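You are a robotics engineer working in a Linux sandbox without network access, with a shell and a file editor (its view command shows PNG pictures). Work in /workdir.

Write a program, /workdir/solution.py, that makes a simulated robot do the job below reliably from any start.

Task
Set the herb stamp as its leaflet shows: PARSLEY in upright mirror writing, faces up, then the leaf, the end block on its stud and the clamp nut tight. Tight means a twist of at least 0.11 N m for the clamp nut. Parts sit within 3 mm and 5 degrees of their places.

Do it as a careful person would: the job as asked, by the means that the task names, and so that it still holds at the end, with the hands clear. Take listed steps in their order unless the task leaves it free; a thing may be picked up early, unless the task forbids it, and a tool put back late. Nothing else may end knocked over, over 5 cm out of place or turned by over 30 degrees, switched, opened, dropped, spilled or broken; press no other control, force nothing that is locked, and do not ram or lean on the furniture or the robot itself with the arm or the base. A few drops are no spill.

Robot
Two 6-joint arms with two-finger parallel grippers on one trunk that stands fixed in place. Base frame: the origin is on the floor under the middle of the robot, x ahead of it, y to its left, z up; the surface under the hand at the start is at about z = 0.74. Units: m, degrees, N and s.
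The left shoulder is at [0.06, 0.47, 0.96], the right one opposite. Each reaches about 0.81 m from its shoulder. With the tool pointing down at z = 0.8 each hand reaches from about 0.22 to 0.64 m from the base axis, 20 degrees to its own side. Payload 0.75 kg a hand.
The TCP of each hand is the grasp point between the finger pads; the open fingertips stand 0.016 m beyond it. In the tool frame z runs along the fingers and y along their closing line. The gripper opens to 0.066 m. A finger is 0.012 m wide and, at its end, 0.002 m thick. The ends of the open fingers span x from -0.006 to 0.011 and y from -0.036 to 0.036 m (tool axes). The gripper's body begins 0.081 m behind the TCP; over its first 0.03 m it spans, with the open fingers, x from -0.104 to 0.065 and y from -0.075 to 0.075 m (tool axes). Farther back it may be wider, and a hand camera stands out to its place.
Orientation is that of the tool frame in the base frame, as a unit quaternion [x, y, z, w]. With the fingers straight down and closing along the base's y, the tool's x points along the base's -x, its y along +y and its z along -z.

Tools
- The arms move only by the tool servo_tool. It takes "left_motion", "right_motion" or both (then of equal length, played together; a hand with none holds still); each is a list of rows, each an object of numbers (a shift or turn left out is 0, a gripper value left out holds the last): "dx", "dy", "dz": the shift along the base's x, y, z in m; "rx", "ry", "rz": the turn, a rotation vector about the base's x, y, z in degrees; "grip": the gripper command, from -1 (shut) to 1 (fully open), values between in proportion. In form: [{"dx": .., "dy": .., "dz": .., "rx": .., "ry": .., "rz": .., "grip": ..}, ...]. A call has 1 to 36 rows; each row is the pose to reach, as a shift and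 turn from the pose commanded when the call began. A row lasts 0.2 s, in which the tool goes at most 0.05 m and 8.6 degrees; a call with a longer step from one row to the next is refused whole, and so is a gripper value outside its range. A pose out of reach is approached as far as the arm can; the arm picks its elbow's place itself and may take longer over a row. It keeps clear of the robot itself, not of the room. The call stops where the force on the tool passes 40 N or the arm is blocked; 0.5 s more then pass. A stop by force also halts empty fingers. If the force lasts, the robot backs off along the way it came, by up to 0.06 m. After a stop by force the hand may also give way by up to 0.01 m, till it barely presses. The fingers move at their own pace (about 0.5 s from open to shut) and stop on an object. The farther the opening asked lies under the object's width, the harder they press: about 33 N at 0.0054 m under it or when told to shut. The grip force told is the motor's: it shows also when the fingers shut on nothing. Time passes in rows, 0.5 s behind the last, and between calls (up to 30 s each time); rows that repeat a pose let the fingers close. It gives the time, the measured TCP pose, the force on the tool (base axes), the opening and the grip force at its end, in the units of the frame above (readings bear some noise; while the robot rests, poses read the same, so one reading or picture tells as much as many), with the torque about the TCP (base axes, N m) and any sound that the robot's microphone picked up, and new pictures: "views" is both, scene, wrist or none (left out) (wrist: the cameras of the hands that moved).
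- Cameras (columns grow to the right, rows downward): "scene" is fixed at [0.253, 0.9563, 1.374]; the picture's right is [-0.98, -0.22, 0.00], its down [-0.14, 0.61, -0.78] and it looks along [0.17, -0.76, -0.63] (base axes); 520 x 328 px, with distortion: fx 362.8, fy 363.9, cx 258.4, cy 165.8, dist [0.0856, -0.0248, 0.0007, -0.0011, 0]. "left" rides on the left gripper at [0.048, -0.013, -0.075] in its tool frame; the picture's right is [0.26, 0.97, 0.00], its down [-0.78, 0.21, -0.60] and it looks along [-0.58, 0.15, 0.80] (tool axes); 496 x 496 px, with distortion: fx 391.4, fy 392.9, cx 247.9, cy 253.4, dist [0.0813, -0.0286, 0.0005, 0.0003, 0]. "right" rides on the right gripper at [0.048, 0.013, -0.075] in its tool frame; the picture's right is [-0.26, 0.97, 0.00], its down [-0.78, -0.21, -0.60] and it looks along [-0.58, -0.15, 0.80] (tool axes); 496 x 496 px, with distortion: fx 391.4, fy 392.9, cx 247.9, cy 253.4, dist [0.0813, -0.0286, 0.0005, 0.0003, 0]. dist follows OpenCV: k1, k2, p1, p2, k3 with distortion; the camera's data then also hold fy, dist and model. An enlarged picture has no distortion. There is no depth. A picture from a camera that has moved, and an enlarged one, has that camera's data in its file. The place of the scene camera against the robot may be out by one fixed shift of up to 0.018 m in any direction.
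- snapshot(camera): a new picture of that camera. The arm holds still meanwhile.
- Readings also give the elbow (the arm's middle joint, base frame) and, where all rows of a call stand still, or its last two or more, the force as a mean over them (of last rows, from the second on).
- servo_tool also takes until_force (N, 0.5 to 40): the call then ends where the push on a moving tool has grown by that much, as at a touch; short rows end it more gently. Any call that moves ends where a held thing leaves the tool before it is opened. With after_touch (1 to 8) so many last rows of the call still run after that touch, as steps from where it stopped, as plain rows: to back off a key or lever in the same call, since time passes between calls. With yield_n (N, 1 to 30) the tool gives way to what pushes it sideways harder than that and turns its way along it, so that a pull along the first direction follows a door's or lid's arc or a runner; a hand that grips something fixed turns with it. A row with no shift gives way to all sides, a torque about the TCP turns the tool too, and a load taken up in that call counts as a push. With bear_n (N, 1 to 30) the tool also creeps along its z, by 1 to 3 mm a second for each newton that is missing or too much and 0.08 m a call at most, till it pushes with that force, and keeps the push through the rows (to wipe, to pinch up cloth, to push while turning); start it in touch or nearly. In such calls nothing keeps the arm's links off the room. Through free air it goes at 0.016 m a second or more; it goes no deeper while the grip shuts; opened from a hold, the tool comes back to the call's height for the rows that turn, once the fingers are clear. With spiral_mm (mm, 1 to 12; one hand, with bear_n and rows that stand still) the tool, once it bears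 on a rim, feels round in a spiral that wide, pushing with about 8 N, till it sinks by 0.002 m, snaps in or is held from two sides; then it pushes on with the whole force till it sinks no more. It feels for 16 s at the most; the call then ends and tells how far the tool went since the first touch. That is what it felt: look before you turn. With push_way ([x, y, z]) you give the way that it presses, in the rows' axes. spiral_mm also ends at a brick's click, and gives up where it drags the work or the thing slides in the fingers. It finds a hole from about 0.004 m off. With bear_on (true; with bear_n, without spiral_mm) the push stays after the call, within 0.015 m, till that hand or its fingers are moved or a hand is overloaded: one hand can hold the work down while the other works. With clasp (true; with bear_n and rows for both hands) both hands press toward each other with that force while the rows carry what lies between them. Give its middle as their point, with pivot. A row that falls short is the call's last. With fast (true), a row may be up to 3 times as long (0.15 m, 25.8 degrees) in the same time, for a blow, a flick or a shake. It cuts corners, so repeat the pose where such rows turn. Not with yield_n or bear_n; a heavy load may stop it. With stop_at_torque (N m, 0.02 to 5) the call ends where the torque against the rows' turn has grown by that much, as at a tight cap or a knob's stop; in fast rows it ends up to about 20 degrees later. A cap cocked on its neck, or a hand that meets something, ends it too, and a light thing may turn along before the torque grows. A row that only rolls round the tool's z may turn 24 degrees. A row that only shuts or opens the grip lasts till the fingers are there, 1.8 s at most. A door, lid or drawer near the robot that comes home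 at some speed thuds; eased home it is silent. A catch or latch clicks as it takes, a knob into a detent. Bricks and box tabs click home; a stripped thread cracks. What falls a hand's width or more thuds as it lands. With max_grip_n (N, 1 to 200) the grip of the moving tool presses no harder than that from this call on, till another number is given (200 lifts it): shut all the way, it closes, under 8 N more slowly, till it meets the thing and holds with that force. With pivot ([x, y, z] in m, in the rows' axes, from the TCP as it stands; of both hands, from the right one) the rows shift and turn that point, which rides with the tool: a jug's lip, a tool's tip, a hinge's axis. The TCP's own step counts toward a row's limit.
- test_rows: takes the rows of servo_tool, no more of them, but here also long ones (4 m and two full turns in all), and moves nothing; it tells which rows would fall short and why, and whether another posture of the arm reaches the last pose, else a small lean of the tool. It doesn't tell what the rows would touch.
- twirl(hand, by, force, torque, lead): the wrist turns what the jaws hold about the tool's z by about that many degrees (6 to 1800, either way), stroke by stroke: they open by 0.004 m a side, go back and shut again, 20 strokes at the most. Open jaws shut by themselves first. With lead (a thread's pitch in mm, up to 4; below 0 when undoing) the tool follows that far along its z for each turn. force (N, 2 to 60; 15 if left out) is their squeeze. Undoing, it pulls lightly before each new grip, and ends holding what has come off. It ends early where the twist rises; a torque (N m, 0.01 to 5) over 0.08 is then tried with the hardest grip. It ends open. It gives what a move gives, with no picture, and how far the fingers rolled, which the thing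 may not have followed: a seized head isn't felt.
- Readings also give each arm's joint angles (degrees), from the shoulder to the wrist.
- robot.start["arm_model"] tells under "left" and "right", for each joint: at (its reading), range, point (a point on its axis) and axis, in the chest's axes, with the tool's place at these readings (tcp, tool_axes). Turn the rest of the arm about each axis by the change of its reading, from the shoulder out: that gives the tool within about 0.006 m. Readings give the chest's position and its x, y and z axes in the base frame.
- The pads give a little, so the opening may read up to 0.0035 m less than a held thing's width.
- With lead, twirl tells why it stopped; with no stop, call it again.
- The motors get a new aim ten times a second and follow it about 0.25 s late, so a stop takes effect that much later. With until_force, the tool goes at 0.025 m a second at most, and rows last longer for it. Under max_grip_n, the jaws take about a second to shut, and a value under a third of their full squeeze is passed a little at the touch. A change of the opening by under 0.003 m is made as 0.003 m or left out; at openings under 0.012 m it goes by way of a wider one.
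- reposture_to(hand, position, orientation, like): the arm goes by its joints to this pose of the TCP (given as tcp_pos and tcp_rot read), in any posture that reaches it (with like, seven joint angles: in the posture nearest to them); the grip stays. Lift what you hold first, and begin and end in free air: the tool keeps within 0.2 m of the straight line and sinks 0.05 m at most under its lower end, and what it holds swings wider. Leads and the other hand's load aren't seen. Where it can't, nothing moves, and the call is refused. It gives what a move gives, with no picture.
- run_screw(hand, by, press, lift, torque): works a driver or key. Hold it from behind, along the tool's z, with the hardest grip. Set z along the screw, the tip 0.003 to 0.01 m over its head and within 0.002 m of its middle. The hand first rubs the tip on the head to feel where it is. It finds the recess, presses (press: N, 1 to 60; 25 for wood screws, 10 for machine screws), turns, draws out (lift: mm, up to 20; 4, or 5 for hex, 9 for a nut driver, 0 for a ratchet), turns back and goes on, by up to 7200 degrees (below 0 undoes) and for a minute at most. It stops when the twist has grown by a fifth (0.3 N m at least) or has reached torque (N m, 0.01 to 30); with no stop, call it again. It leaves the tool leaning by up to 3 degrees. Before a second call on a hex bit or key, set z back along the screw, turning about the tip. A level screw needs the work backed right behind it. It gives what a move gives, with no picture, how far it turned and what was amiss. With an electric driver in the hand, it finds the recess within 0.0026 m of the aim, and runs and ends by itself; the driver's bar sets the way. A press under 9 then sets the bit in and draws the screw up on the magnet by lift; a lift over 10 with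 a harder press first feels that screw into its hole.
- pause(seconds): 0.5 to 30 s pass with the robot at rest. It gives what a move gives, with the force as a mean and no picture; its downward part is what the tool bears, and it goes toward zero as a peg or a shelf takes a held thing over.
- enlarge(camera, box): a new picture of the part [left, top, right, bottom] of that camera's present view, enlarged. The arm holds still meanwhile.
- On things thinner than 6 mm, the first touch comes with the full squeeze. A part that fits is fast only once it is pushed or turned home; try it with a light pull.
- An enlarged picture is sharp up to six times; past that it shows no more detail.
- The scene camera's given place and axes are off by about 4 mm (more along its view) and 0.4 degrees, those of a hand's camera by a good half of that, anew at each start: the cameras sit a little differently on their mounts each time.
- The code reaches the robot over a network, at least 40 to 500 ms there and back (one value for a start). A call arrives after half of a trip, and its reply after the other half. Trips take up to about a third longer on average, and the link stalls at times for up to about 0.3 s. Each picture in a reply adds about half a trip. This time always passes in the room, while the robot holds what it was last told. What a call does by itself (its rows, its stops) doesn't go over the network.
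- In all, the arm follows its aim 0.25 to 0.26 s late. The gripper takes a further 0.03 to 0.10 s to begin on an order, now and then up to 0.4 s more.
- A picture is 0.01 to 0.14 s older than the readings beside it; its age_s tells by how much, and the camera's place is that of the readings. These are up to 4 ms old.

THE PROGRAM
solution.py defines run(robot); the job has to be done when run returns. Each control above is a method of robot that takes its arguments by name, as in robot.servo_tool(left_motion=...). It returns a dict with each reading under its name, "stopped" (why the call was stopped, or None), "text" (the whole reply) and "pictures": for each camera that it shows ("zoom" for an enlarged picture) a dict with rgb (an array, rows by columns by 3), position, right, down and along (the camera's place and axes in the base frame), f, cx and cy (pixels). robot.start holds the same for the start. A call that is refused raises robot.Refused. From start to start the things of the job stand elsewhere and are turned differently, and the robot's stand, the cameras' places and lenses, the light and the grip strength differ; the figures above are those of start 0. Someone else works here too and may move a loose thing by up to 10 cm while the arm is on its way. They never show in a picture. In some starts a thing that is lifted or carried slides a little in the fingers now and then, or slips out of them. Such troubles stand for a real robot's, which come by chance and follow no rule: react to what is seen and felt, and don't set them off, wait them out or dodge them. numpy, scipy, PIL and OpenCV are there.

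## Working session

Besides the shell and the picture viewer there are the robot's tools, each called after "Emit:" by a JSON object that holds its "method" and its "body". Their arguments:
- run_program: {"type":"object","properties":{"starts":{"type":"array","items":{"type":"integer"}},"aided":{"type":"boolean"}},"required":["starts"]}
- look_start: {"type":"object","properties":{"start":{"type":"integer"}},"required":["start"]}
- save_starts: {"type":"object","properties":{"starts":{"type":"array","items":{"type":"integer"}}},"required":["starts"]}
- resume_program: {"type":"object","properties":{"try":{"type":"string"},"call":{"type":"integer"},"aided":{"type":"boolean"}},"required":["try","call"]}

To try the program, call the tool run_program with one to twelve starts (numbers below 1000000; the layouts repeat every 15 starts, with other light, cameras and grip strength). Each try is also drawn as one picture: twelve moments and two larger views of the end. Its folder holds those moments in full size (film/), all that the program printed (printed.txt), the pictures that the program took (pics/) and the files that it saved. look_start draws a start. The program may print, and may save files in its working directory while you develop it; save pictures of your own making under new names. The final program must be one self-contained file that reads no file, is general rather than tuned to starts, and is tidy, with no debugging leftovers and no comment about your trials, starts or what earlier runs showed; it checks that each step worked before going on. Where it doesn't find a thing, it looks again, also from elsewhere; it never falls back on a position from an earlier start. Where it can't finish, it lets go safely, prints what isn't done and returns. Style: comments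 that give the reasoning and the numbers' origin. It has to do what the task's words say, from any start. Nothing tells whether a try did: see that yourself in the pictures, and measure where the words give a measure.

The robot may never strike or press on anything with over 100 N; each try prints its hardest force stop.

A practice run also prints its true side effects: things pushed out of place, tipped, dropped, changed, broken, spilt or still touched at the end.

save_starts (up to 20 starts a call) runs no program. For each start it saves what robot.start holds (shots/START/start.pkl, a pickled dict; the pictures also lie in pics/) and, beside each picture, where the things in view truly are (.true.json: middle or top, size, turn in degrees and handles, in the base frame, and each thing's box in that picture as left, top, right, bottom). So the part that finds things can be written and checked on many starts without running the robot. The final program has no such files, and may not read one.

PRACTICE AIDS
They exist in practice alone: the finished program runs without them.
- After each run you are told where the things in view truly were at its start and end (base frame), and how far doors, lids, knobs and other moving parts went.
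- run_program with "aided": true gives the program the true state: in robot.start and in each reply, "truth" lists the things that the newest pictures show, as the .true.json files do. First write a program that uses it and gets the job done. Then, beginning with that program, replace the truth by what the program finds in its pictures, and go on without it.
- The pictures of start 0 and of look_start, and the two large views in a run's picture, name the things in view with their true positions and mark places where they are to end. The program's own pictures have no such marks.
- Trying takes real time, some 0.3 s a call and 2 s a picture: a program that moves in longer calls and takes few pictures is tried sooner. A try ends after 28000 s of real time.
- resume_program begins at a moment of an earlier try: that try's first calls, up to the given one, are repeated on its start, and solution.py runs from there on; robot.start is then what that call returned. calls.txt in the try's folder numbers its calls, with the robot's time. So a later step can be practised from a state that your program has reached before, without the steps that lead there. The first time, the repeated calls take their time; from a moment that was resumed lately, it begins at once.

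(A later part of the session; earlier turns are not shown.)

```bash
cd /workdir && cat src/70_bench.py src/80_plan.py
```

```text
# ---------------------------------------------------------------------------------------------
# What lies where on the table
# ---------------------------------------------------------------------------------------------

class Thing:
    """A thing and where it was last seen; pose is None while that is unknown."""

    def __init__(self, shape, level=(TABLE, 0.5)):
        self.shape, self.name, self.level, self.pose = shape, shape.name, level, None
        # A fallen block's glyph can't be read, so it is followed as a bare block.
        self.model, self.in_place, self.seat = shape, False, None

    def seen_at(self, fit):
        self.model = fit.shape
        self.pose = shift(*fit.pose[:3, 3]) if isinstance(fit.shape, Nut) else settled(fit.shape, fit.pose)

    @property
    def upright(self):
        return self.pose[2, 2] > 0.9

    @property
    def middle(self):
        return middle_of(self.shape, self.pose)

    def box(self, margin=0.0):
        return apply(self.pose, corners(self.shape.low - margin, self.shape.high + margin))


class Floor:
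    """Where the table is bare but for the known things: it is grey and has no sharp edges."""
    grid = Grid((200, -620), (880, 740), 0.5)

    def __init__(self, views, things):
        votes, voters = 0, 1e-6
        for view in views:
            hidden = np.zeros(self.grid.xy.shape[:2], np.float32)
            for thing in things:
                if view.shows(thing.box()).any():
                    paint(hidden, self.grid.cells(view.on_level(view.project(thing.box(7)), TABLE)), 1)
            light = view.map("light")
            marked = np.abs(blur(light, 1.0) - blur(light, 3.0)) > 0.035
            marked |= np.abs(view.map("r-g")) + np.abs(view.map("g-b")) > 0.3
            marked = cv2.dilate((marked * cv2.erode(view.clear, disc(8))).astype(np.float32), disc(4))
            bare = (self.grid.lay(view, marked, TABLE) < 0.2) | (hidden > 0)
            weight = cv2.erode(shown_on(view, self.grid, TABLE), disc(4)) * (1 - 0.99 * hidden)
            votes, voters = votes + weight * bare, voters + weight
        # Smooth patches within a thing's outline are cut off from the table by that outline.
        bare = cv2.morphologyEx((votes / voters > 0.4).astype(np.uint8), cv2.MORPH_OPEN, disc(3))
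        self.bare = np.zeros_like(bare)
        self.bare[tuple(max(blobs(bare), key=len).T[::-1])] = 1
        # Specks are streaks in the table's surface, or shadows.
        for pixels in blobs(1 - self.bare):
            if len(pixels) < 450 * self.grid.scale ** 2:
                self.bare[tuple(pixels.T[::-1])] = 1

    def heights(self, things):
        """How high each cell is built over. The board is the highest of the unnamed low things."""
        heights = (1 - self.bare.astype(np.float32)) * 14
        for thing in sorted(things, key=lambda thing: thing.box()[:, 2].max()):
            paint(heights, self.grid.cells(thing.box()), thing.box()[:, 2].max() - TABLE)
        return heights

    def room(self, things):
        """How far each cell is from anything on the table."""
        free = (self.heights(things) == 0).astype(np.uint8)
        return cv2.distanceTransform(free, cv2.DIST_L2, 5) / self.grid.scale


def settled(shape, pose):
    """The pose, set level about its middle if the thing rests on a face, as it mostly does."""
    axis = np.argmax(np.abs(pose[2, :3]))
    tilt = swing(pose[:3, axis] * np.sign(pose[2, axis]), EZ)
    if np.linalg.norm(tilt) > 10:
        return pose
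    middle = middle_of(shape, pose)
    return frame(turn(tilt), middle) @ shift(*-middle) @ pose


def colour_merit(view, shape, pose):
    """Whether the shape covers the right stuff. A fallen block must also have no glyph on top,
    and stand out from what it lies on, as the letter board's pockets are of its size and colour."""
    box = apply(pose, corners(shape.low + 3, shape.high - 3))
    shares = np.array(list(itertools.product((0.05, 1), repeat=4)))
    top = view.project(shares @ box[np.argsort(box[:, 2])[4:]] / shares.sum(1, keepdims=True) + 3 * EZ)
    stuff = view.map(shape.stuff)
    merit = ramp(sample(stuff, np.vstack([top, view.project(box)])).mean(), 0.15, 0.4)
    if shape is not BARE_BLOCK:
        return merit
    ring = view.project(apply(pose, corners(shape.low - 4, shape.high + 4)))
    ring = cv2.convexHull(ring.astype(np.float32))[:, 0]
    lighter = np.median(sample(view.map("light"), top)) - np.median(sample(view.map("light"), ring))
    stands_out = max(ramp(sample(stuff, ring).mean(), 0.8, 0.5), ramp(lighter, 0.1, 0.3))
    return merit * stands_out * ramp(sample(view.map("red"), top).mean(), 0.2, 0.08)


def with_face_at_red_end(view, pose):
    """Of a lying block's two ends, the face is at the one that shows red, else at the hidden one."""
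    def redness(pose):
        relief = Grid((-6, -8), (6, 8), 1.0).points(Block.body + Block.relief - 0.5).reshape(-1, 3)
        hidden = behind_box(relief, apply(inverse(pose), view.eye), Block.low, (*Block.high[:2], Block.body))
        return (sample(view.map("red"), view.project(apply(pose, relief[~hidden]))) - 0.1).sum()

    up = pose[2, :3]
    return max(pose, pose @ shift(z=Block.body / 2) @ frame(turn(180 * up)) @ shift(z=-Block.body / 2), key=redness)


def end_for_end(pose):
    return pose @ frame(turn(180 * EZ))


def right_way_round(view, fit):
    """The leaf and the S look much the same when turned end for end, but not from close by."""
    if fit.shape.name in ("leaf", "S"):
        other = fit_shape(close_up(view, fit.shape, fit.pose), fit.shape, end_for_end(fit.pose),
                          (2, 2, 2, 1, 1, 2), reach=3.0)
        return max(fit, other, key=lambda fit: fit.by_kind[GLYPH] + 5 * face_likeness(view, fit.shape, fit.pose))
    return fit


class Bench:
    """The things of the job, the look-alikes near them, and how to tell each in a view."""
    # The blocks on the letter board stand in pockets, about 8 mm above the table.
    in_pockets = ("T", "F", "V", "B")
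    good_merit = 0.68

    def __init__(self):
        self.reader = FaceReader()
        self.blocks = {name: Thing(block, (TABLE + 8, 4.0) if name in self.in_pockets else (TABLE, 0.5))
                       for name, block in BLOCKS.items()}
        self.holder, self.end_block, self.nut = Thing(HOLDER), Thing(END_BLOCK), Thing(NUT)
        self.parts = [self.blocks[name] for name in (*"PARSLEY", "leaf")] + [self.end_block, self.nut]
        self.thumb_nuts, self.floor = [], None
        # Where each part belongs, in the holder's axes. The blocks close up from the far end.
        for k, block in enumerate(self.parts[:8]):
            block.seat = shift(HOLDER.channel_x1 - (2 * k + 1) * Block.high[0], 0, HOLDER.floor)
        self.end_block.seat = shift(HOLDER.stud_x - END_BLOCK.hole_x, 0, HOLDER.floor)
        self.nut.seat = shift(HOLDER.stud_x, 0, HOLDER.floor + END_BLOCK.high[2])

    def known(self, *but):
        things = [*self.blocks.values(), self.holder, self.end_block, self.nut, *self.thumb_nuts]
        return [thing for thing in things if thing.pose is not None and thing not in but]

    def standing(self, view):
        if view.blocks is None:
            view.blocks = [fit for fit in self.reader.standing_blocks(view) if fit.merit > 0.88]
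        return view.blocks

    def sightings(self, view, thing, near, radius, fallen):
        """Fits of what may be the thing within radius of near, each with a merit from 0 to 1."""
        shape, ups = thing.shape, [EZ]
        taken = [other.middle for other in self.thumb_nuts]
        if isinstance(shape, Block) and not fallen:
            return [fit for fit in self.standing(view) if fit.shape is shape]
        if isinstance(shape, Block):
            taken += [middle_of(fit.shape, fit.pose) for fit in self.standing(view)]
            taken += [other.middle for other in self.known(thing, self.holder)]
            shape, ups = BARE_BLOCK, [EX, EY, -EZ]
        elif fallen:
            ups = [EY] if shape is END_BLOCK else []
        found = [self.examine(view, shape, pose) for up in ups
                 for pose in search(view, shape, resting(shape, up), near, radius, 5, taken)]
        return [fit for fit in found if fit.merit > self.good_merit]

    def examine(self, view, shape, pose):
        """Fits a shape that the search has proposed, and judges it."""
        patch, far = close_up(view, shape, pose), np.linalg.norm(pose[:3, 3] - view.eye)
        slack = (0.1 * far,) * 3 + (2, 2, 10)
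        fit = fit_shape(patch, shape, pose, slack, reach=5.0 + 2.0 * (far < 200))
        if shape in (HOLDER, END_BLOCK) and fit.support > 0.4:
            other = fit_shape(patch, shape, end_for_end(fit.pose), slack, reach=3.0)
            fit = max(fit, other, key=lambda fit: fit.by_kind[STUD] + fit.by_kind[HOLE])
        # A thing of another size comes out at a wrong height, by a share of its distance.
        fit.raised = (middle_of(shape, fit.pose) - middle_of(shape, pose))[2] / far
        fit.merit = (fit.support * colour_merit(patch, shape, fit.pose) * ramp(fit.seen, 0.3, 0.55)
                     * ramp(fit.raised, 0.25, 0.12) * ramp(fit.raised, -0.09, -0.05))
        if shape is BARE_BLOCK and abs(pose[2, 2]) < 0.5:
            fit.pose = with_face_at_red_end(patch, fit.pose)
        return fit

    def find(self, thing, views, near, radius, postures=(False, True)):
        """Sets the thing's pose from the best sighting in the views, and tells if there was one."""
        for fallen in postures:
            groups = []
            for view in views:
                for fit in self.sightings(view, thing, near, radius, fallen):
                    fit.view = view
                    group = next((g for g in groups if flat_distance(g[0].pose[:3, 3], fit.pose[:3, 3]) < 28), None)
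                    groups.append([fit]) if group is None else group.append(fit)
            groups = [(self.weigh(thing, group), group) for group in groups]
            weight, group = max(groups, key=lambda pair: pair[0], default=(0, None))
            if weight > self.good_merit:
                thing.seen_at(max(group, key=lambda fit: fit.merit * (1 + fit.seen)))
                return True
        return False

    def weigh(self, thing, group):
        weight = max(fit.merit for fit in group) + 0.03 * (len({fit.view for fit in group}) - 1)
        if thing is self.nut:
            # The thumb nuts are wider and taller, so they seem 3 to 9 % nearer than they are.
            weight -= 0.2 * ramp(np.median([fit.raised for fit in group]), 0.02, 0.08)
        return weight

    def screens(self, thing):
        """The things that may hide part of this one."""
        return [(other.shape, other.pose) for other in self.known(thing, self.holder)
                if other.in_place and (thing is self.holder or thing.in_place)]

    def follow(self, view, thing, radius, screens=()):
        """Brings the pose of a thing up to date that is expected within radius of where it was."""
        fit = track(view, thing.model, thing.pose, (radius, radius, radius / 2, 1, 1, radius / 2), radius,
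                    [*screens, *self.screens(thing)])
        if fit.support > 0.68 and fit.seen > 0.08:
            thing.seen_at(right_way_round(view, fit))
            return True
        return self.find(thing, [view], thing.middle, 120)

    def note_thumb_nut(self, pose):
        self.thumb_nuts.append(Thing(THUMB_NUT))
        self.thumb_nuts[-1].pose = shift(*pose[:2, 3], TABLE)


# ---------------------------------------------------------------------------------------------
# Planning: how to take a thing, and where to bring it. Costs are rough, in millimetres of way.
# ---------------------------------------------------------------------------------------------

# With the fingers straight down, an arm works well between these distances from its shoulder.
NEAR, FAR = 280.0, 560.0
# Nearer than this, the gripper's body would come close to the robot's stand.
FRONT = 265.0
# The middle of the table in front of the robot, and a radius that takes in all that it can reach.
MIDDLE, WHOLE = np.array([520.0, 100.0, TABLE]), 650.0
# The point between the pads that goes over a thing's middle. It lies toward the pads' far edge,
# so that they don't stand out beyond a block, on the side where its neighbour will be.
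PAD = np.array([0.5, 0.0, 10.0])
# The gripper's underside, from the task and the scene camera: rail, camera and motor housing.
BODY = np.array([*itertools.product((-30, 30), (-75, -40, 0, 40, 75), (-81,)),
                 *itertools.product((45, 65), (-25, 0, 25), (-76,)),
                 *itertools.product((-60, -86, -112), (-25, 0, 25), (-88,))], float)
FINGER = np.array([tip + length * back for length in (0, 8, 16, 28, 45, 70)
                   for tip, back in ((TIP_FAR, BACK_FAR * (1, 4, 1)), (TIP_OUTER, BACK_NEAR))])


def leaning(position, yaw, lean):
    """The tool leant about its closing line; above 0 the fingers point where the camera looks."""
    return tool(position, yaw, turn(EZ * yaw) @ (0, -lean, 0))


def backed(T, distance):
    return T @ shift(z=-distance)


def beyond_reach(hand, xy, margin=0.0):
    """How far the points lie outside the ring in which the hand works well."""
    out = np.linalg.norm(xy - hand.shoulder[:2], axis=-1)
    return (np.maximum(out - FAR + margin, 0) + np.maximum(NEAR + margin - out, 0)
            + np.maximum(FRONT + margin - xy[..., 0], 0))


def awkwardness(hand, xy, yaw, margin=0.0):
    """How far a holder that lies so is from where the hand can fill it."""
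    along = np.stack([np.cos(np.radians(yaw)), np.sin(np.radians(yaw))], -1)
    total = 0
    for x in (HOLDER.stud_x, 0, HOLDER.channel_x1):
        out = xy + x * along - hand.shoulder[:2]
        roll = np.abs(wrap(yaw - np.degrees(np.arctan2(out[..., 1], out[..., 0]))))
        total = np.maximum(total, beyond_reach(hand, xy + x * along, margin)
                           + 3 * np.maximum(roll - JOINT_HIGH[5] + 12 + margin / 2, 0))
    return total


class Grasp:
    """A way to take a thing. The closing line is level, and skew to the faces by some degrees,
    by which the thing turns as the fingers shut. It may be shifted along the thing, or fall
    short of its middle."""

    def __init__(self, hand, thing, face, skew, lean, along, short):
        yaw, self.width = face
        self.hand, self.skew, self.lean, self.along = hand, skew, lean, along
        self.opening = min(self.width + 18 + 0.3 * abs(skew), FULL_OPENING)
        heights = thing.box()[:, 2]
        # A tall thing is taken by its upper 18 mm, a low one as deep as the table allows.
        depth = heights.min() + max(np.ptp(heights) - 18, 2.5)
        poses = []
        for T in (leaning((0, 0, 0), yaw + skew, lean), leaning((0, 0, 0), yaw, lean)):
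            T[:2, 3] = (thing.middle + along * thing.pose[:3, 0] - apply(T, PAD + short * EZ))[:2]
            T[2, 3] = depth - apply(T, [TIP_FAR, TIP_NEAR])[:, 2].min()
            poses.append(T)
        self.approach, self.hold = inverse(thing.pose) @ poses[0], inverse(poses[1]) @ thing.pose
        self.cost = 1.5 * abs(lean) + 3.0 * abs(skew) + 15 * short

    def pose(self, thing):
        return thing.pose @ self.approach


class Planner:
    def __init__(self, bench, hands):
        self.bench, self.hands = bench, hands

    @staticmethod
    def lookouts(near, radius, height, hands):
        """A few hands and poses at that height, whose views cover the table round a point."""
        cells = Grid((260, -480), (800, 660), 0.05).points(TABLE + 15).reshape(-1, 3)
        cells = cells[np.linalg.norm((cells - near)[:, :2], axis=1) < radius]
        cells = cells[np.min([np.linalg.norm((cells - hand.shoulder)[:, :2], axis=1) for hand in hands], 0) < 745]
        choices, covers = [], []
        for hand in hands:
            clear = cv2.erode(hand.clear_of_fingers(FULL_OPENING), disc(25), borderValue=0)
            for bearing, out, roll, lean in itertools.product(range(-90, 91, 10), range(240, 600, 50),
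                                                              range(-50, 51, 25), (-20, -5, 10)):
                T = leaning(hand.shoulder * (1, 1, 0) + turn(EZ * bearing) @ (out, 0, height), bearing + roll, lean)
                if 240 < T[0, 3] < 600 and flat_distance(T[:3, 3], near) < radius + 250 and hand.spare(T) > 3:
                    view = View(None, hand.f, hand.centre, T @ hand.mount, clear)
                    far = np.linalg.norm(cells - view.eye, axis=1)
                    choices.append((hand, T))
                    covers.append(view.shows(cells) & (far < 430) & (view.eye[2] - cells[:, 2] > 0.7 * far))
        covers, chosen = np.array(covers), []
        while choices and covers.sum(1).max() >= 8:
            best = covers.sum(1).argmax()
            chosen.append(choices[best])
            covers = covers & ~covers[best]
        # The right hand goes first, and each works from the middle toward its own side.
        return sorted(chosen, key=lambda pair: (pair[0].shoulder[1], pair[1][1, 3] * pair[0].shoulder[1]))

    def obstacles(self, *but):
        return cv2.dilate(self.bench.floor.heights(self.bench.known(*but)), disc(1))

    def strain(self, hand, poses, opening, heights):
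        """The cost of tight joints and of a gripper close to things; infinite if impossible."""
        spare = hand.spare(poses[0])
        if spare < 1.5 or (spare := min(hand.spare(T) for T in poses)) < 1.5:
            return np.inf
        outline = np.vstack([BODY, *on_both_fingers(FINGER, opening)])
        points = np.vstack([apply(T, outline) for T in poses])
        if min(apply(T, BODY)[:, 2].min() for T in poses) < TABLE + 8:
            return np.inf
        built = sample(heights, Floor.grid.cells(points))
        overlap = (built > 0) * np.maximum(built + 3 + TABLE - points[:, 2], 0)
        return 8 * max(12 - spare, 0) + 15 * overlap.max() + 0.3 * overlap.sum()

    def grasps(self, thing, hands, faces, skews=(0,), leans=(0,), alongs=(0,), shorts=(0,)):
        """The possible grasps, cheapest first. faces are pairs of the camera's yaw and the width."""
        heights, found = self.obstacles(thing), []
        hands = [hand for hand in hands if flat_distance(hand.shoulder, thing.middle) < 770 + max(alongs)]
        for hand, *choices in itertools.product(hands, faces, skews, leans, alongs, shorts):
            grasp = Grasp(hand, thing, *choices)
            T = grasp.pose(thing)
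            grasp.cost += self.strain(hand, [T, backed(T, 20), backed(T, 50), shift(z=52) @ T],
                                      grasp.opening, heights)
            found.append(grasp)
        return sorted((grasp for grasp in found if grasp.cost < np.inf), key=lambda grasp: grasp.cost)

    @staticmethod
    def faces(thing, axes):
        """The yaws at which the fingers close along one of these axes of the thing."""
        if thing.shape is NUT:
            return [(yaw, 2 * NUT.radius) for yaw in range(0, 360, 15)]
        size = thing.shape.high - thing.shape.low
        return [(heading(thing.pose[:3, k]) + side, size[k]) for k in axes for side in (-90, 90)
                if abs(thing.pose[2, k]) < 0.5]

    def setting_grasp(self, thing, hand):
        """The grasp in which a part can be set: straight down, the camera toward the P's end."""
        if not thing.upright:
            return None
        faces = self.faces(thing, [1])[:None if thing.shape is NUT else 1]
        return next(iter(self.grasps(thing, [hand], faces)), None)

    def spots(self, thing, setter, keep_off):
        """Places on the table where the thing may be put down for the setter, and their costs."""
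        cells = Floor.grid.xy[::8, ::8].reshape(-1, 2)
        room = self.bench.floor.room(self.bench.known(thing))[::8, ::8].ravel()
        for point in keep_off:
            room = np.minimum(room, np.linalg.norm(cells - point, axis=1) - HOLDER.half_width)
        room = room - np.linalg.norm((thing.shape.high - thing.shape.low)[:2]) / 2
        # The table is known to be there only between the things that lie on it.
        span = [other.middle[1] for other in self.bench.known()]
        good = (room > 10) & (cells[:, 0] > FRONT) & (cells[:, 1] > min(span) - 60) & (cells[:, 1] < max(span) - 20)
        cost = (6 * beyond_reach(setter, cells, 15) + 4 * np.maximum(35 - room, 0)
                + 0.3 * np.linalg.norm(cells - thing.middle[:2], axis=1))
        return cells[good], cost[good]

    @staticmethod
    def rightings(thing, grasp):
        """Turns about the closing line that stand the thing up, and their costs. The last few
        degrees can be left out: a block tips over only from 31 degrees on."""
        if thing.upright:
            return [(0, 0)]
        up = grasp.hold[:3, 2]
        level = turn(EY * -grasp.lean) @ up
        if abs(level[2]) > 0.7:
            needed = (-90, 90)
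        else:
            needed = (heading((-level[2], -level[0])),)
        return [(angle - np.sign(angle) * short, 4 * short) for angle in needed for short in (0, 6, 12)]

    def ferrying(self, thing, setter, keep_off=()):
        """The best grasp, and the thing's pose at the end, to bring it upright to the setter."""
        cells, costs = self.spots(thing, setter, keep_off)
        heights, best = self.obstacles(thing), (np.inf, None, None)
        faces, leans = self.faces(thing, (0, 1)), range(-45, 56, 5)
        skews = (0,) if thing.shape is NUT else (0, -9, 9, -18, 18)
        grasps = (self.grasps(thing, self.hands, faces, skews, leans)
                  or self.grasps(thing, self.hands, faces, range(-30, 31, 5), (45, 48, 51, 54, 57), shorts=(0, 3, 6)))
        ways = [(grasp.cost + extra + 30 * (grasp.hand is not setter), grasp, grasp.lean + angle)
                for grasp in grasps
                for angle, extra in self.rightings(thing, grasp) if -46 < grasp.lean + angle < 58]
        for base, grasp, lean in sorted(ways, key=lambda way: way[0])[:24]:
            hand = grasp.hand
            start = shift(z=52) @ grasp.pose(thing)
            within = np.linalg.norm(cells - hand.shoulder[:2], axis=1) < 590 + HAND * np.sin(np.radians(abs(lean)))
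            for k in np.flatnonzero(within)[np.argsort(costs[within])[:50]]:
                for yaw in range(0, 360, 20):
                    cost = base + costs[k] + 0.1 * abs(wrap(yaw - yaw_of(start)))
                    if cost >= best[0]:
                        continue
                    T = leaning((0, 0, 0), yaw, lean)
                    end = standing_at(thing.shape, T @ grasp.hold, cells[k])
                    T, roll = end @ inverse(grasp.hold), wrap(heading(end[:3, 0]) - setter.bearing(cells[k]))
                    cost += 200 * (abs(roll) > 140 and thing.shape is not NUT)
                    cost += self.strain(hand, [T, backed(T, 55), shift(z=52) @ T], grasp.opening, heights)
                    if cost < best[0] and hand.passable(start, shift(z=52) @ T):
                        best = (cost, grasp, T)
        return best

    def dragging(self, setter):
        """The best grasp and path to bring the holder toward where the setter can fill it, and
        the parts that lie in the way."""
        holder = self.bench.holder
        xy, yaw = holder.pose[:2, 3], heading(holder.pose[:3, 0])
        steps = np.arange(-320, 321, 16.0)
        moves = np.array(list(itertools.product(steps, steps, range(-60, 61, 12))))
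        cost = (np.linalg.norm(moves * (1, 1, 1.5), axis=1)
                + 10 * awkwardness(setter, xy + moves[:, :2], yaw + moves[:, 2], 15))
        moves, cost = moves[np.argsort(cost)[:4000]], np.sort(cost)[:4000]
        # Points along the holder's middle line, for each move and each stage of it.
        stages = np.r_[xy, yaw] + moves[:, None] * np.linspace(0, 1, 13)[:, None]
        along = np.stack([np.cos(np.radians(stages[..., 2])), np.sin(np.radians(stages[..., 2]))], -1)
        swept = stages[:, :, None, :2] + np.linspace(-90, 90, 10)[:, None] * along[:, :, None]
        loose = [part for part in self.bench.parts if part.pose is not None and not part.in_place]
        room = self.bench.floor.room(self.bench.known(holder, *self.bench.parts))
        lack = np.maximum(HOLDER.half_width + 8 - sample(room, Floor.grid.cells(swept)), 0)
        cost = cost + 60 * (lack.max((1, 2)) - lack[0, 0].max()) + 10 * lack[:, -1].max(1)
        blocking = []
        for part in loose:
            gaps = np.linalg.norm(swept[..., None, :] - np.vstack([part.box()[::2, :2], part.middle[:2]]), axis=-1).min((2, 3))
            blocking.append(gaps.min(1) < np.minimum(HOLDER.half_width + 10, gaps[:, 0] - 1))
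            cost = cost + 160 * blocking[-1]
        grasps = self.grasps(holder, self.hands, self.faces(holder, [1]), (0,), range(-20, 51, 10),
                             (-55, -25, 0, 30, 60, 88))
        heights, best = self.obstacles(holder, *self.bench.parts), (np.inf, None, None, None)
        for k in np.argsort(cost)[:1500]:
            path = [frame(turn(EZ * stage[2]), (*stage[:2], holder.pose[2, 3])) for stage in stages[k]]
            sideways = abs(unit(moves[k, :2]) @ holder.pose[:2, 1]) + abs(moves[k, 2]) / 60
            for grasp in grasps[:40]:
                # Taken far from its middle and pulled sideways, the holder prises the fingers open.
                total = cost[k] + grasp.cost + (0.2 + 1.5 * sideways) * abs(grasp.along)
                if total < best[0] and grasp.hand.spare(path[-1] @ inverse(grasp.hold)) > 1.5:
                    tools = [pose @ inverse(grasp.hold) for pose in path[::3]]
                    total += self.strain(grasp.hand, tools + [backed(tools[-1], 55)], grasp.width, heights)
                    if total < best[0] and grasp.hand.passable(*tools):
                        best = (total, grasp, path, [part for part, blocks in zip(loose, blocking) if blocks[k]])
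        return best


def standing_at(shape, pose, xy, level=TABLE):
    """The pose, shifted so that the shape's middle is over xy and its lowest corner at that level."""
    low = apply(pose, corners(shape.low, shape.high))[:, 2].min()
    return shift(*(xy - middle_of(shape, pose)[:2]), level - low) @ pose
```

```bash
cd /workdir && cat src/90_job.py; cat build.py; cat dev/trailer.py
```

```text
# ---------------------------------------------------------------------------------------------
# The job
# ---------------------------------------------------------------------------------------------

# From this far back along the tool, a thing shows whole between the open fingers.
HOVER = 55.0


class Job:
    def __init__(self, robot):
        self.robot, self.hands = robot, [Hand(robot, side) for side in ("left", "right")]
        self.bench, self.calibration = Bench(), Calibration(self.hands)
        self.planner, self.setter = Planner(self.bench, self.hands), None

    # --- Getting about ---

    def park(self, hand):
        """Takes the hand out of the other's way and out of its sight."""
        place = tool((260, np.sign(hand.shoulder[1]) * 600, HIGH), 0)
        if np.linalg.norm(hand.pose[:3, 3] - place[:3, 3]) > 40:
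            hand.travel(place)

    def travel(self, hand, target, opening=None):
        for other in self.hands:
            if other is not hand:
                self.park(other)
        hand.travel(target, opening)

    # --- Looking about ---

    def look_over(self, near, radius, height, hands=None):
        """Pictures that together show the table within radius of that point."""
        shots = []
        for hand, pose in self.planner.lookouts(near, radius, height, hands or self.hands):
            self.travel(hand, pose, FULL_OPENING)
            shots.append((hand, hand.shoot()))
        return shots

    def calibrate(self, shots):
        for hand, shot in shots:
            view = hand.develop(shot)
            for fit in self.bench.standing(view):
                self.calibration.add(view, fit, self.bench.blocks[fit.shape.name])
        if self.calibration.sightings:
            self.calibration.solve()

    def survey(self, height):
        """Finds everything on the table. The first time, it also calibrates cameras and arms."""
        bench, shots = self.bench, self.look_over(MIDDLE, WHOLE, height)
        if bench.floor is None:
            for hand in self.hands:
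                hand.calibrate_camera([shot for taker, shot in shots if taker is hand])
            self.calibrate(shots)
        views = [hand.develop(shot) for hand, shot in shots]
        for name in bench.in_pockets:
            bench.find(bench.blocks[name], views, MIDDLE, WHOLE, (False,))
        loose = [thing for thing in (bench.holder, *bench.parts) if not thing.in_place]
        missing = [thing for thing in loose if not bench.find(thing, views, MIDDLE, WHOLE, (False,))]
        for thing in missing:
            thing.pose = None
        for thing in missing:
            bench.find(thing, views, MIDDLE, WHOLE, (True,))
        bench.floor = Floor(views, bench.known())

    def seek(self, thing):
        """Looks for a thing round where it was, and then all over the table."""
        print("Looking for the", thing.name)
        if thing.pose is not None:
            near, thing.pose = thing.middle, None
            for radius, height in ((130, HIGH - 25), (200, HIGH)):
                views = [hand.develop(shot) for hand, shot in self.look_over(near, radius, height)]
                if self.bench.find(thing, views, near, radius):
                    return
        for height in (HIGH - 25, HIGH + 15):
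            self.survey(height)
            if thing.pose is not None:
                return
        raise Defeat(f"the {thing.name} is nowhere to be seen")

    def watch(self, hand, thing, radius, view=None):
        """Looks at the thing from where the hand is."""
        screens = [(hand.held.shape, hand.pose @ hand.hold)] if hand.held else []
        if not self.bench.follow(view or hand.look(), thing, radius, screens):
            raise Lost(thing)

    # --- Handling ---

    def take(self, thing, grasp):
        hand, planned = grasp.hand, thing.pose
        self.travel(hand, backed(grasp.pose(thing), HOVER), grasp.opening)
        for radius, distance in ((12, HOVER), (5, 0), (3, 0), (3, 0)):
            self.watch(hand, thing, radius)
            moved = inverse(planned) @ thing.pose
            if np.linalg.norm(moved[:3, 3]) > 20 or np.linalg.norm(rotvec_of(moved[:3, :3])) > 20:
                raise Trouble(f"the {thing.name} lies otherwise than it seemed to")
            target = grasp.pose(thing)
            miss = np.abs((inverse(hand.pose) @ target)[:3, 3])
            if (miss < (6 if thing.shape is HOLDER else 1.6, 2.5, 2.0)).all():
                break
            self.go(hand, *[backed(target, 30)] * (distance > 0), target, pace=12)
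        hand.shut()
        give = grasp.width - hand.opening
        if thing is self.bench.nut and give < 0.3:
            self.bench.note_thumb_nut(thing.pose)
            raise Lost(thing)
        if not -1.5 < give < 3.5:
            raise Trouble(f"the fingers missed the {thing.name}")
        hand.held, hand.hold, hand.room = thing, inverse(hand.pose) @ thing.pose, grasp.opening
        # The fingers have turned the thing square and pushed it into the middle.
        hand.hold = frame(grasp.hold[:3, :3], hand.hold[:3, 3] * (1, 0, 1) + grasp.hold[:3, 3] * EY)

    def go(self, hand, *targets, **options):
        if not hand.passable(hand.pose, *targets):
            raise Trouble("a pose is out of reach")
        if stopped := hand.move(*targets, **options):
            raise Trouble(stopped)

    def look_at_held(self, hand):
        """Measures how the thing sits in the fingers, where it may have slid or turned."""
        thing, view = hand.held, hand.look()
        if hand.opening < 8:
            thing.pose, hand.held = hand.pose @ hand.hold, None
            raise Lost(thing)
        axes = np.kron(np.eye(2), hand.pose[:3, :3])
        slack = axes @ np.diag(np.square([4, 0.7, 4, 0.7, 8, 0.7])) @ axes.T
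        fit = track(view, thing.model, hand.pose @ hand.hold, slack, 6)
        if fit.support > 0.6:
            hand.hold = inverse(hand.pose) @ fit.pose
        return view

    def let_go(self, hand):
        thing, hand.held = hand.held, None
        thing.pose = settled(thing.shape, hand.pose @ hand.hold)
        hand.grip(hand.room)
        self.go(hand, backed(hand.pose, 20), backed(hand.pose, HOVER), pace=15)

    def ferry(self, thing, keep_off=()):
        """Brings a part to a free spot, upright and turned so that the setter can take it."""
        _, grasp, end = self.planner.ferrying(thing, self.setter, keep_off)
        if grasp is None:
            raise Defeat(f"the {thing.name} is out of reach")
        self.take(thing, grasp)
        self.put_down(grasp.hand, end @ grasp.hold)

    def put_down(self, hand, place):
        thing = hand.held
        self.travel(hand, hand.raised(place @ inverse(hand.hold)))
        planned = place @ inverse(hand.hold)
        self.look_at_held(hand)
        if hand.spare(place @ inverse(hand.hold)) < 1.5:
            place = standing_at(thing.shape, planned @ hand.hold, middle_of(thing.shape, place)[:2])
        self.go(hand, shift(z=-0.5) @ place @ inverse(hand.hold), pace=10)
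        self.let_go(hand)
        if thing.model is BARE_BLOCK:
            raise Lost(thing)
        self.watch(hand, thing, 8)

    def bring_holder(self):
        """The holder is too heavy to lift at arm's length, so it is drawn over the table."""
        holder, (_, grasp, path, in_the_way) = self.bench.holder, self.planner.dragging(self.setter)
        if grasp is None:
            raise Defeat("the holder is out of reach")
        for part in in_the_way:
            self.ferry(part, [apply(pose, (x, 0, 0))[:2] for pose in path for x in range(-100, 101, 20)])
        self.take(holder, grasp)
        hand, error = grasp.hand, holder.pose @ inverse(path[0])
        self.go(hand, *[shift(z=error[2, 3] + 0.5) @ pose @ inverse(hand.hold) for pose in path[2::2]], pace=10)
        self.let_go(hand)
        self.inspect(hand, 12)

    # --- Setting the stamp ---

    def choose_setter(self):
        """The hand that does the setting is the one for which the least has to be moved."""
        def toil(hand):
            holder, loose = self.bench.holder, [p for p in self.bench.parts if p.pose is not None and not p.in_place]
            drag = self.planner.dragging(hand)[0] if self.awkward(hand) > 0 else 0
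            return 0.4 * drag + 100 * sum(beyond_reach(hand, part.middle[:2]) > 25 for part in loose)
        self.setter = min(self.hands, key=toil)

    def awkward(self, hand):
        return awkwardness(hand, self.bench.holder.pose[:2, 3], heading(self.bench.holder.pose[:3, 0]))

    def inspect(self, hand, radius, new=None):
        """Looks over the stamp and notes which parts are in their places."""
        bench, holder = self.bench, self.bench.holder
        lookout = holder.pose @ tool((-55, 0, 105), 0)
        if hand.spare(lookout) > 1.5:
            self.travel(hand, lookout, FULL_OPENING)
        view, set_parts = hand.look(), [part for part in bench.parts if part.in_place or part is new]
        for part in set_parts:
            part.in_place, part.pose = True, holder.pose @ part.seat
        self.watch(hand, holder, radius, view)
        for part in set_parts:
            part.pose = holder.pose @ part.seat
        for part in set_parts:
            fit = track(view, part.shape, part.pose, (3, 3, 0.3, 0.5, 0.5, 3), 3, bench.screens(part))
            part.error = inverse(part.pose) @ fit.pose
            print(part.name, np.round(part.error[:3, 3], 1), round(heading(part.error[:3, 0]), 1), round(fit.support, 2), end="; ")
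        print()

    def hold_at(self, *places, **options):
        """Takes the held part through these poses, which are in the holder's axes."""
        hand = self.setter
        self.go(hand, *[self.bench.holder.pose @ place @ inverse(hand.hold) for place in places], **options)
        return self.held_in_holder(hand)[:3, 3]

    def held_in_holder(self, hand):
        return inverse(self.bench.holder.pose) @ hand.pose @ hand.hold

    def line_up(self, place, tolerance):
        """Carries the held part over the holder and lowers it to that pose in the holder's axes."""
        hand, holder = self.setter, self.bench.holder
        self.travel(hand, hand.raised(holder.pose @ place @ inverse(hand.hold)))
        self.watch(hand, holder, 8, self.look_at_held(hand))
        self.hold_at(place, pace=12)
        self.watch(hand, holder, 3, self.look_at_held(hand))
        for _ in range(5):
            if (np.abs(self.held_in_holder(hand)[:3, 3] - place[:3, 3]) < tolerance).all():
                return
            self.hold_at(place)

    def set_block(self, block):
        """The channel leaves 0.4 mm a side, less than the arm is sure of. So the block goes in
        aslant: its low edge first, then sideways against the wall, then upright."""
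        def place(x, y, z, roll=0):
            return block.seat @ frame(turn(EX * roll), (x, y, z))

        depth = HOLDER.rim - HOLDER.floor
        self.line_up(place(-7, 1.8, depth + 4, 6), (2.5, 1.2, 2.0))
        self.hold_at(place(-7, 1.8, depth - 1.5, 6), pace=3, touching=True)
        for sweep in (2.0, 4.0):
            height = self.hold_at(place(-7, -sweep, depth - 2.5, 6), place(-7, -sweep, 3, 3), place(-7, 0, 0.5),
                                  pace=2, touching=True)[2]
            if height < HOLDER.floor + 4:
                break
        else:
            raise Trouble(f"the {block.name} stays on the rim")
        self.hold_at(place(3.5, 0, 0.5), pace=3, touching=True)

    def set_on_stud(self, part):
        hand, entry = self.setter, part.seat.copy()
        entry[2, 3] = HOLDER.stud_top
        self.line_up(shift(z=3) @ entry, (0.8, 0.8, 2.0))
        if self.hold_at(shift(z=-5) @ entry, pace=2, touching=True)[2] > HOLDER.stud_top - 2.5:
            self.feel_in(hand)
        if part is self.bench.end_block:
            self.hold_at(shift(z=-1) @ part.seat, pace=4, touching=True)
        else:
            self.tighten(hand)

    def feel_in(self, hand):
        hand.read(self.robot.servo_tool(**{hand.side + "_motion": [{}] * 3}, bear_n=5, spiral_mm=3))
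        hand.forget_command()
        self.held_in_holder(hand)

    def set_part(self, part, grasp):
        self.take(part, grasp)
        if isinstance(part.shape, Block):
            self.set_block(part)
        else:
            self.set_on_stud(part)
        self.let_go(self.setter)
        self.inspect(self.setter, 5, part)

    def tighten(self, hand):
        for _ in range(12):
            reply = self.robot.twirl(hand=hand.side, by=360, force=15, torque=0.2, lead=1.25)
            hand.read(reply)
            hand.forget_command()
            hand.look()
            print(reply["stopped"], reply["fingers rolled"], hand.pose[:3, 3], reply[hand.side + "_torque"])
            if reply["stopped"]:
                break

    def step(self):
        """Does the next thing that is to be done, and tells whether anything was."""
        bench = self.bench
        if bench.holder.pose is None:
            self.seek(bench.holder)
        if self.setter is None:
            self.choose_setter()
        part = next((part for part in bench.parts if not part.in_place), None)
        if part is None:
            return False
        if self.awkward(self.setter) > 10:
            self.bring_holder()
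        elif part.pose is None:
            self.seek(part)
        else:
            grasp = self.planner.setting_grasp(part, self.setter)
            if grasp is None or grasp.cost > 150:
                self.ferry(part)
            else:
                self.set_part(part, grasp)
        return True

    def work(self):
        self.survey(HIGH)
        for _ in range(22):
            try:
                if not self.step():
                    return
            except Trouble as trouble:
                print(trouble)
                self.recover(trouble)

    def recover(self, trouble):
        for hand in self.hands:
            if hand.held:
                self.put_down(hand, hand.held.pose)
            if hand.pose[2, 3] < TABLE + 60:
                hand.grip(min(hand.opening + 15, FULL_OPENING))
                hand.move(backed(hand.pose, HOVER), pace=12)
        if isinstance(trouble, Lost):
            self.seek(trouble.thing)


def run(robot):
    job = Job(robot)
    try:
        job.work()
    except Defeat as defeat:
        print("Not done:", defeat)
    for hand in job.hands:
        job.park(hand)
"""python build.py [dev [RUN CALL]] : writes solution.py from src/"""
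import glob,sys
s=''.join(open(f).read() for f in sorted(glob.glob('/workdir/src/[0-9]*.py')))
if sys.argv[1:]:
    t=open('/workdir/dev/trailer.py').read()
    if sys.argv[2:]: t=t.replace('RESUME = None','RESUME = (%r, %d)'%(glob.glob('/workdir/runs/%s*'%sys.argv[2])[0],int(sys.argv[3])))
    s+=t
compile(s,'solution.py','exec'); open('/workdir/solution.py','w').write(s); print(s.count('\n'),'lines')


# ===== development harness (not part of the final program) =====
import os, pickle, sys, time, traceback, functools
RESUME = None
class _Rec:
    def __init__(s, robot, replay=()):
        s.r, s.replay, s.log, s.truth = robot, list(replay), [], {}
        s.Refused = getattr(robot, 'Refused', RuntimeError)
        s.start = s.take('start', {}, s.replay.pop(0)[2] if s.replay else robot.start)
    def take(s, name, kw, r):
        s.log.append((name, kw, r)); s.time = r.get('time_s') or getattr(s, 'time', 0)
        for t in r.get('truth') or []: s.truth[t['name']] = t
        if r.get('stopped'): _say('STOP', r['stopped'][:110])
        return {k: v for k, v in r.items() if k != 'truth'}
    def __getattr__(s, name):
        def f(**kw):
            if s.replay:
                n, k, r = s.replay.pop(0)
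                assert n == name, (n, name)
            elif s.r is None: raise SystemExit('end of log')
            else: r = getattr(s.r, name)(**kw)
            return s.take(name, kw, r)
        return f
_D = dict(depth=0, rec=None, out=None, dir='.')
def _fmt(x):
    if isinstance(x, Thing): return x.name
    if isinstance(x, Hand): return x.side
    if isinstance(x, Grasp): return 'grasp(%s w%.0f lean%d skew%d along%d cost%.0f)' % (x.hand.side, x.width, x.lean, x.skew, x.along, x.cost)
    if isinstance(x, np.ndarray) and x.shape == (4, 4):
        if x[2, 2] < -0.3: return '[%.1f %.1f %.1f|y%.1f l%.1f]' % (*x[:3, 3], yaw_of(x), angle_between(x[:3, 2], -EZ))
        return '[%.1f %.1f %.1f|%.1f %.1f %.1f]' % (*x[:3, 3], *Rotation.from_matrix(x[:3, :3]).as_euler('xyz', degrees=True))
    if isinstance(x, np.ndarray): return np.array2string(x, precision=1, suppress_small=True, threshold=12)
    if isinstance(x, float): return '%.2f' % x
    if isinstance(x, (list, tuple)): return '(' + ' '.join(map(_fmt, x)) + ')' if len(x) < 6 else '(%d)' % len(x)
    return type(x).__name__ if isinstance(x, View) else str(x)
def _say(*a):
    rec = _D['rec']
    _D['out'].write('%4d %s%s\n' % (len(rec.log) - 1 if rec else 0, ' ' * _D['depth'], ' '.join(map(_fmt, a)))); _D['out'].flush()
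def _true(thing):
    for n, t in _D['rec'].truth.items():
        if n in (thing.name, 'stamp ' + thing.name, thing.name + ' block', 'letter %s block' % thing.name.lower()):
            return 'true %s y%.0f t%.0f' % (np.round(np.array(t['centre']) * 1000).astype(int), t['yaw'], t['tilt'])
    return ''
def _trace(cls, name, after=None, before=True):
    f = getattr(cls, name)
    @functools.wraps(f)
    def g(self, *a, **k):
        if before: _say(name, *a, *k.values())
        _D['depth'] += 1
        try:
            r = f(self, *a, **k)
            if after: after(self, r, *a, **k)
            return r
        finally: _D['depth'] -= 1
    setattr(cls, name, g)
def _overlay(view, fit, screens, tag):
    p = close_up(view, fit.shape, fit.pose); z = 2
    im = cv2.resize(np.clip(p.rgb[..., ::-1], 0, 255).astype(np.uint8), None, fx=z, fy=z, interpolation=cv2.INTER_CUBIC)
    e, _ = seen_edges(p, fit.shape, fit.pose, max(fit.shape.step, 3 / p.scale_at(fit.pose[:3, 3])), screens)
    for uv, k in zip(p.project(apply(fit.pose, e[:, :3])), e[:, 9]):
        cv2.circle(im, tuple(np.round(((uv + 0.5) * z - 0.5) * 4).astype(int).tolist()), 4, [(0, 255, 0), (255, 0, 255), (255, 255, 0), (0, 255, 255), (255, 0, 0)][int(k)], -1, cv2.LINE_AA, 2)
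    im = im[::-1, ::-1].copy(); cv2.putText(im, '%s %.2f' % (tag, fit.support), (4, 18), 0, 0.6, (0, 255, 0), 2)
    cv2.imwrite('%s/fits/%s.jpg' % (_D['dir'], tag), im)
_track, _run = track, run
def track(view, shape, pose, slack, radius, screens=()):
    fit = _track(view, shape, pose, slack, radius, screens); d = inverse(pose) @ fit.pose
    _say('track', shape.name, 'sup %.2f seen %.2f' % (fit.support, fit.seen), 'd', d, '->', fit.pose)
    _overlay(view, fit, screens, '%04d_%s' % (len(_D['rec'].log) - 1, str(shape.name).replace(' ', '')))
    return fit
def print(*a, **k):
    _say('PRINT', ' '.join(map(str, a))); __import__('builtins').print(*a, **k)
for _n in [n for n, f in vars(Job).items() if callable(f) and n[0] != '_' and n not in ('park', 'travel', 'go', 'hold_at', 'step', 'work', 'awkward', 'held_in_holder', 'watch', 'look_at_held', 'calibrate')]: _trace(Job, _n)
_trace(Job, 'watch', lambda s, r, hand, thing, *a, **k: _say('seen', thing.name, thing.middle, 'y%.1f' % heading(thing.pose[:3, 0]), _true(thing)), False)
_trace(Job, 'look_at_held', lambda s, r, hand: _say('hold', inverse(frame(DOWN)) @ hand.hold, 'w%.1f' % hand.opening, 'at', hand.pose @ hand.hold, _true(hand.held)), False)
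_trace(Job, 'held_in_holder', lambda s, r, hand: _say('rel', r), False)
_trace(Job, 'calibrate', lambda s, r, *a: [_say('offsets', h.side, h.offsets, np.sqrt(np.diag(getattr(h, 'offset_doubt', np.eye(6))))) for h in s.hands], False)
_trace(Job, 'survey', lambda s, r, *a: [_say(t.name, 'None' if t.pose is None else t.middle, '' if t.pose is None else 'y%.0f up%.1f' % (heading(t.pose[:3, 0]), t.pose[2, 2]), _true(t)) for t in [s.bench.holder, *s.bench.parts]], False)
_trace(Arm, 'move', lambda s, r, *T, **k: _say('move', s.side[0], T[-1], 'off', s.pose[:3, 3] - T[-1][:3, 3], 'F', s.force, 'w%.1f' % s.opening), False)
_trace(Arm, 'renew_command', lambda s, r: _say('renewed', s.side, s.pose, s.reply['time_s']), False)
_trace(Arm, 'grip', lambda s, r, o, **k: _say('grip', o, 'w%.1f f%.0f' % (s.opening, s.squeeze), s.pose), False)
def run(robot, replay=(), where='.'):
    os.makedirs(where + '/fits', exist_ok=True); _D.update(out=open(where + '/trace.txt', 'w'), dir=where); t0 = time.time(); c0 = time.process_time()
    if RESUME: replay = pickle.load(open(RESUME[0] + '/log.pkl', 'rb'))[:RESUME[1] + 1]
    rec = _D['rec'] = _Rec(robot, replay)
    try: _run(rec)
    except Exception: print(traceback.format_exc()[-900:])
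    finally:
        if robot is not None:
            rec.snapshot(camera='scene'); pickle.dump(rec.log, open('log.pkl', 'wb'))
        print('calls %d sim %.0f real %.0f cpu %.0f' % (len(rec.log), rec.time, time.time() - t0, time.process_time() - c0))
```

```bash
cd /workdir && ls runs/019_start8/pics | tail -15; cat dev/tr.sh; cat dev/mont.py; sh dev/tr.sh 019 255 300 | cut -c1-200
```

```text
302_left.png
306_left.json
306_left.png
308_left.json
308_left.png
313_left.json
313_left.png
316_left.json
316_left.png
318_left.json
318_left.png
324_left.json
324_left.png
328_scene.json
328_scene.png
#!/bin/bash
# tr.sh RUN from to
d=$(ls -d /workdir/runs/$1* | head -1); [ $1 = re ] && d=/workdir/tmp/re
awk -v a=$2 -v b=$3 '$1>=a && $1<=b' $d/trace.txt | cut -c1-${4:-170}
import sys,cv2,numpy as np,glob
def mont(ims,cols,out,size=None,flip=False):
    ims=[i[::-1,::-1] if flip else i for i in ims]
    if size: ims=[cv2.resize(i,(size,int(round(size*i.shape[0]/i.shape[1]))),interpolation=cv2.INTER_AREA) for i in ims]
    h=max(i.shape[0] for i in ims); w=max(i.shape[1] for i in ims)
    rows=(len(ims)+cols-1)//cols
    M=np.zeros((rows*h,cols*w,3),np.uint8)
    for k,i in enumerate(ims):
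        if i.ndim==2: i=np.dstack([i]*3)
        M[k//cols*h:k//cols*h+i.shape[0],k%cols*w:k%cols*w+i.shape[1]]=i
    cv2.imwrite(out,M)
if __name__=='__main__':
    run,cols,size=sys.argv[1],int(sys.argv[2]),int(sys.argv[3])
    ims=[]
    for n in sys.argv[4:]:
        f=sorted(glob.glob(f'/workdir/runs/{run}*/pics/{int(n):03d}_*.png'))
        f=[x for x in f if 'scene' not in x] or f
        i=cv2.imread(f[0])
        if 'scene' not in f[0]: i=i[::-1,::-1].copy()
        cv2.putText(i,n,(5,20),0,0.7,(0,255,0),2); ims.append(i)
    mont(ims,cols,'/workdir/tmp/m.png',size)
 255    move l [442.7 22.4 813.6|y150.0 l0.0] off [ 1.1  0.6 -2. ] F [ 1.6 -2.1  0.7] w43.8
 256    track clamp nut sup 0.83 seen 1.00 d [-0.8 0.3 1.9|-0.1 -0.1 -0.0] -> [442.4 22.4 741.6|-0.1 -0.1 -0.0]
 256    seen clamp nut [442.4  22.4 747.6] y0.0 true [437  23 746] y-15 t0
 257    move l [442.0 22.7 760.6|y150.0 l0.0] off [-0.3  1.5 -0.9] F [-1.2  1.5  0.1] w43.8
 258    track clamp nut sup 0.84 seen 1.00 d [-0.1 0.1 0.7|-0.2 -0.2 0.0] -> [442.3 22.5 742.2|-0.2 -0.2 0.0]
 258    seen clamp nut [442.3  22.5 748.2] y0.0 true [437  23 746] y-15 t0
 259    grip 0 w24.2 f33 [441.8 23.9 760.0|y150.1 l0.3]
 259  set_on_stud clamp nut
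 259   line_up [-83.0 0.0 38.0|0.0 0.0 0.0] (0.80 0.80 2.00)
 261     move l [282.3 -29.3 809.8|y-139.3 l0.0] off [-0.4 -0.2  0.3] F [ 0.  -0.5 -0.6] w24.2
 262     track clamp nut sup 0.88 seen 0.67 d [0.0 -0.1 0.3|-0.6 -0.8 0.0] -> [283.1 -28.8 792.7|-0.8 -0.7 70.8]
 262     hold [-1.3 0.1 -17.4|-0.6 -0.8 -150.0] w24.2 at [283.1 -28.8 792.7|-0.8 -0.7 70.8] true [278 -29 796] y56 t1
 262     track holder sup 0.99 seen 0.08 d [0.0 -0.2 0.3|0.0 0.1 0.0] -> [310.9 49.8 742.6|0.0 0.1 70.7]
 262     seen holder [310.9  49.8 750.6] y70.7 true [307  51 758] y71 t0
 263     move l [282.7 -29.1 798.1|y-139.3 l1.0] off [0.1 1.5 1.3] F [-0.9  3.  -0.8] w24.2
 263     rel [-81.5 0.5 39.3|0.3 -0.4 -0.0]
 264     track clamp nut sup 0.88 seen 0.68 d [-0.0 0.0 -0.1|0.1 0.1 0.0] -> [283.2 -28.4 782.3|0.4 0.1 70.8]
 264     hold [-1.2 0.1 -17.5|-0.5 -0.7 -150.0] w24.2 at [283.2 -28.4 782.3|0.4 0.1 70.8] true [278 -29 786] y56 t0
 264     track holder sup 1.00 seen 0.08 d [0.0 0.2 0.1|0.0 0.2 0.1] -> [310.8 49.9 742.8|0.0 0.2 70.8]
 264     seen holder [310.8  49.9 750.8] y70.8 true [307  51 758] y71 t0
 264     rel [-83.0 0.3 39.5|0.4 0.1 0.0]
 265    move l [282.7 -29.1 790.3|y-139.2 l0.9] off [ 0.9 -1.9  5.3] F [-0.8  2.1  8.5] w24.2
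 265    rel [-84.7 -1.5 35.3|-0.2 0.6 0.1]
 265   feel_in left
 266    STOP stopped in row 3 (left hand): it sank and bears again, or is held from two sides; the commanded pose is now th
 266     rel [-81.3 -0.0 31.6|0.1 0.0 0.2]
 266   tighten left
 268    PRINT None 360.0 [283.10753869 -24.27422467 788.19908697] [-0.01, -0.02, 0.02]
 270    PRINT None 137.0 [278.34505748 -27.42966921 782.86876873] [-0.01, 0.02, 0.01]
 271    STOP the twist at the wrist rose to the torque asked for
 272    PRINT the twist at the wrist rose to the torque asked for 35.0 [276.77476062 -26.95504283 782.43190839] [0.01, -0.01, 0.02]
 272  let_go left
 273    grip 44.00 w43.4 f0 [276.9 -27.0 782.4|y-126.9 l2.0]
 274    move l [278.8 -26.8 837.4|y-126.9 l2.0] off [ 2.1 -7.5 12. ] F [ 0.6 -3.  -1. ] w43.4
 274  inspect left 5 clamp nut
 275    renewed left [280.7 -34.4 849.5|y-126.8 l2.5] 857.60
 277    move l [292.7 -2.1 847.8|y70.8 l0.0] off [-0.1 -0.5  1.2] F [ 0.2  1.7 -1. ] w65.9
 278    track holder sup 0.88 seen 0.45 d [0.5 2.9 -0.3|-0.1 0.1 -2.0] -> [308.2 51.3 742.5|-0.1 0.1 68.8]
 278    seen holder [308.2  51.4 750.5] y68.8 true [304  53 758] y69 t0
 278   track P sup 0.80 seen 0.49 d [-0.4 0.0 -0.1|-0.2 0.1 -0.2] -> [338.6 129.8 750.4|-0.2 0.1 68.6]
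 278   PRINT P [-0.4  0.  -0.1] -0.2 0.8
 278   track A sup 0.68 seen 0.53 d [-0.2 -0.1 -0.0|-0.3 0.0 0.1] -> [332.6 114.1 750.4|-0.3 0.0 68.9]
 278   PRINT A [-0.2 -0.1 -0. ] 0.1 0.68
 278   track R sup 0.78 seen 0.53 d [-0.0 -0.1 -0.0|-0.2 0.0 -0.5] -> [326.5 98.4 750.4|-0.2 0.0 68.3]
 278   PRINT R [-0.  -0.1 -0. ] -0.5 0.78
 278   track S sup 0.79 seen 0.54 d [0.1 -0.1 -0.0|-0.5 0.1 -0.8] -> [320.4 82.7 750.4|-0.5 0.1 68.0]
 278   PRINT S [ 0.1 -0.1 -0. ] -0.8 0.79
 278   track L sup 0.90 seen 0.43 d [0.3 0.0 0.0|-0.4 0.0 -0.3] -> [314.3 67.1 750.5|-0.4 0.0 68.5]
 278   PRINT L [0.3 0.  0. ] -0.3 0.9
 278   track E sup 0.91 seen 0.53 d [0.3 -0.0 0.0|-0.8 0.1 -0.4] -> [308.2 51.2 750.5|-0.8 0.1 68.4]
 278   PRINT E [ 0.3 -0.   0. ] -0.4 0.91
 278   track Y sup 0.90 seen 0.43 d [0.4 -0.1 0.0|-0.8 0.0 -0.3] -> [302.1 35.4 750.5|-0.8 0.0 68.6]
 278   PRINT Y [ 0.4 -0.1  0. ] -0.3 0.9
 278   track leaf sup 0.33 seen 0.80 d [2.2 -1.3 0.0|0.4 0.1 3.5] -> [297.7 20.7 750.5|0.4 0.1 72.3]
 278   PRINT leaf [ 2.2 -1.3  0. ] 3.5 0.33
 278   track end block sup 0.89 seen 0.32 d [-0.1 0.1 -0.0|-0.1 0.1 -0.8] -> [282.4 -14.9 750.4|-0.1 0.1 68.0]
 278   PRINT end block [-0.1  0.1 -0. ] -0.8 0.89
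 278   track clamp nut sup 0.52 seen 0.96 d [1.7 0.4 0.2|-0.1 0.1 -0.0] -> [278.4 -24.3 766.6|-0.1 0.1 68.8]
 278   PRINT clamp nut [1.7 0.4 0.2] -0.0 0.52
 278   PRINT 
 280  move l [260.0 600.0 980.0|y-0.0 l0.0] off [0.4 0.6 6.4] F [ 0.6  0.5 -0.2] w65.9
 281 PRINT calls 282 sim 878 real 333 cpu 53
```

```bash
cd /workdir && python dev/mont.py 019 3 480 308 313 316 318 324 && echo ok
```

```text
ok
```

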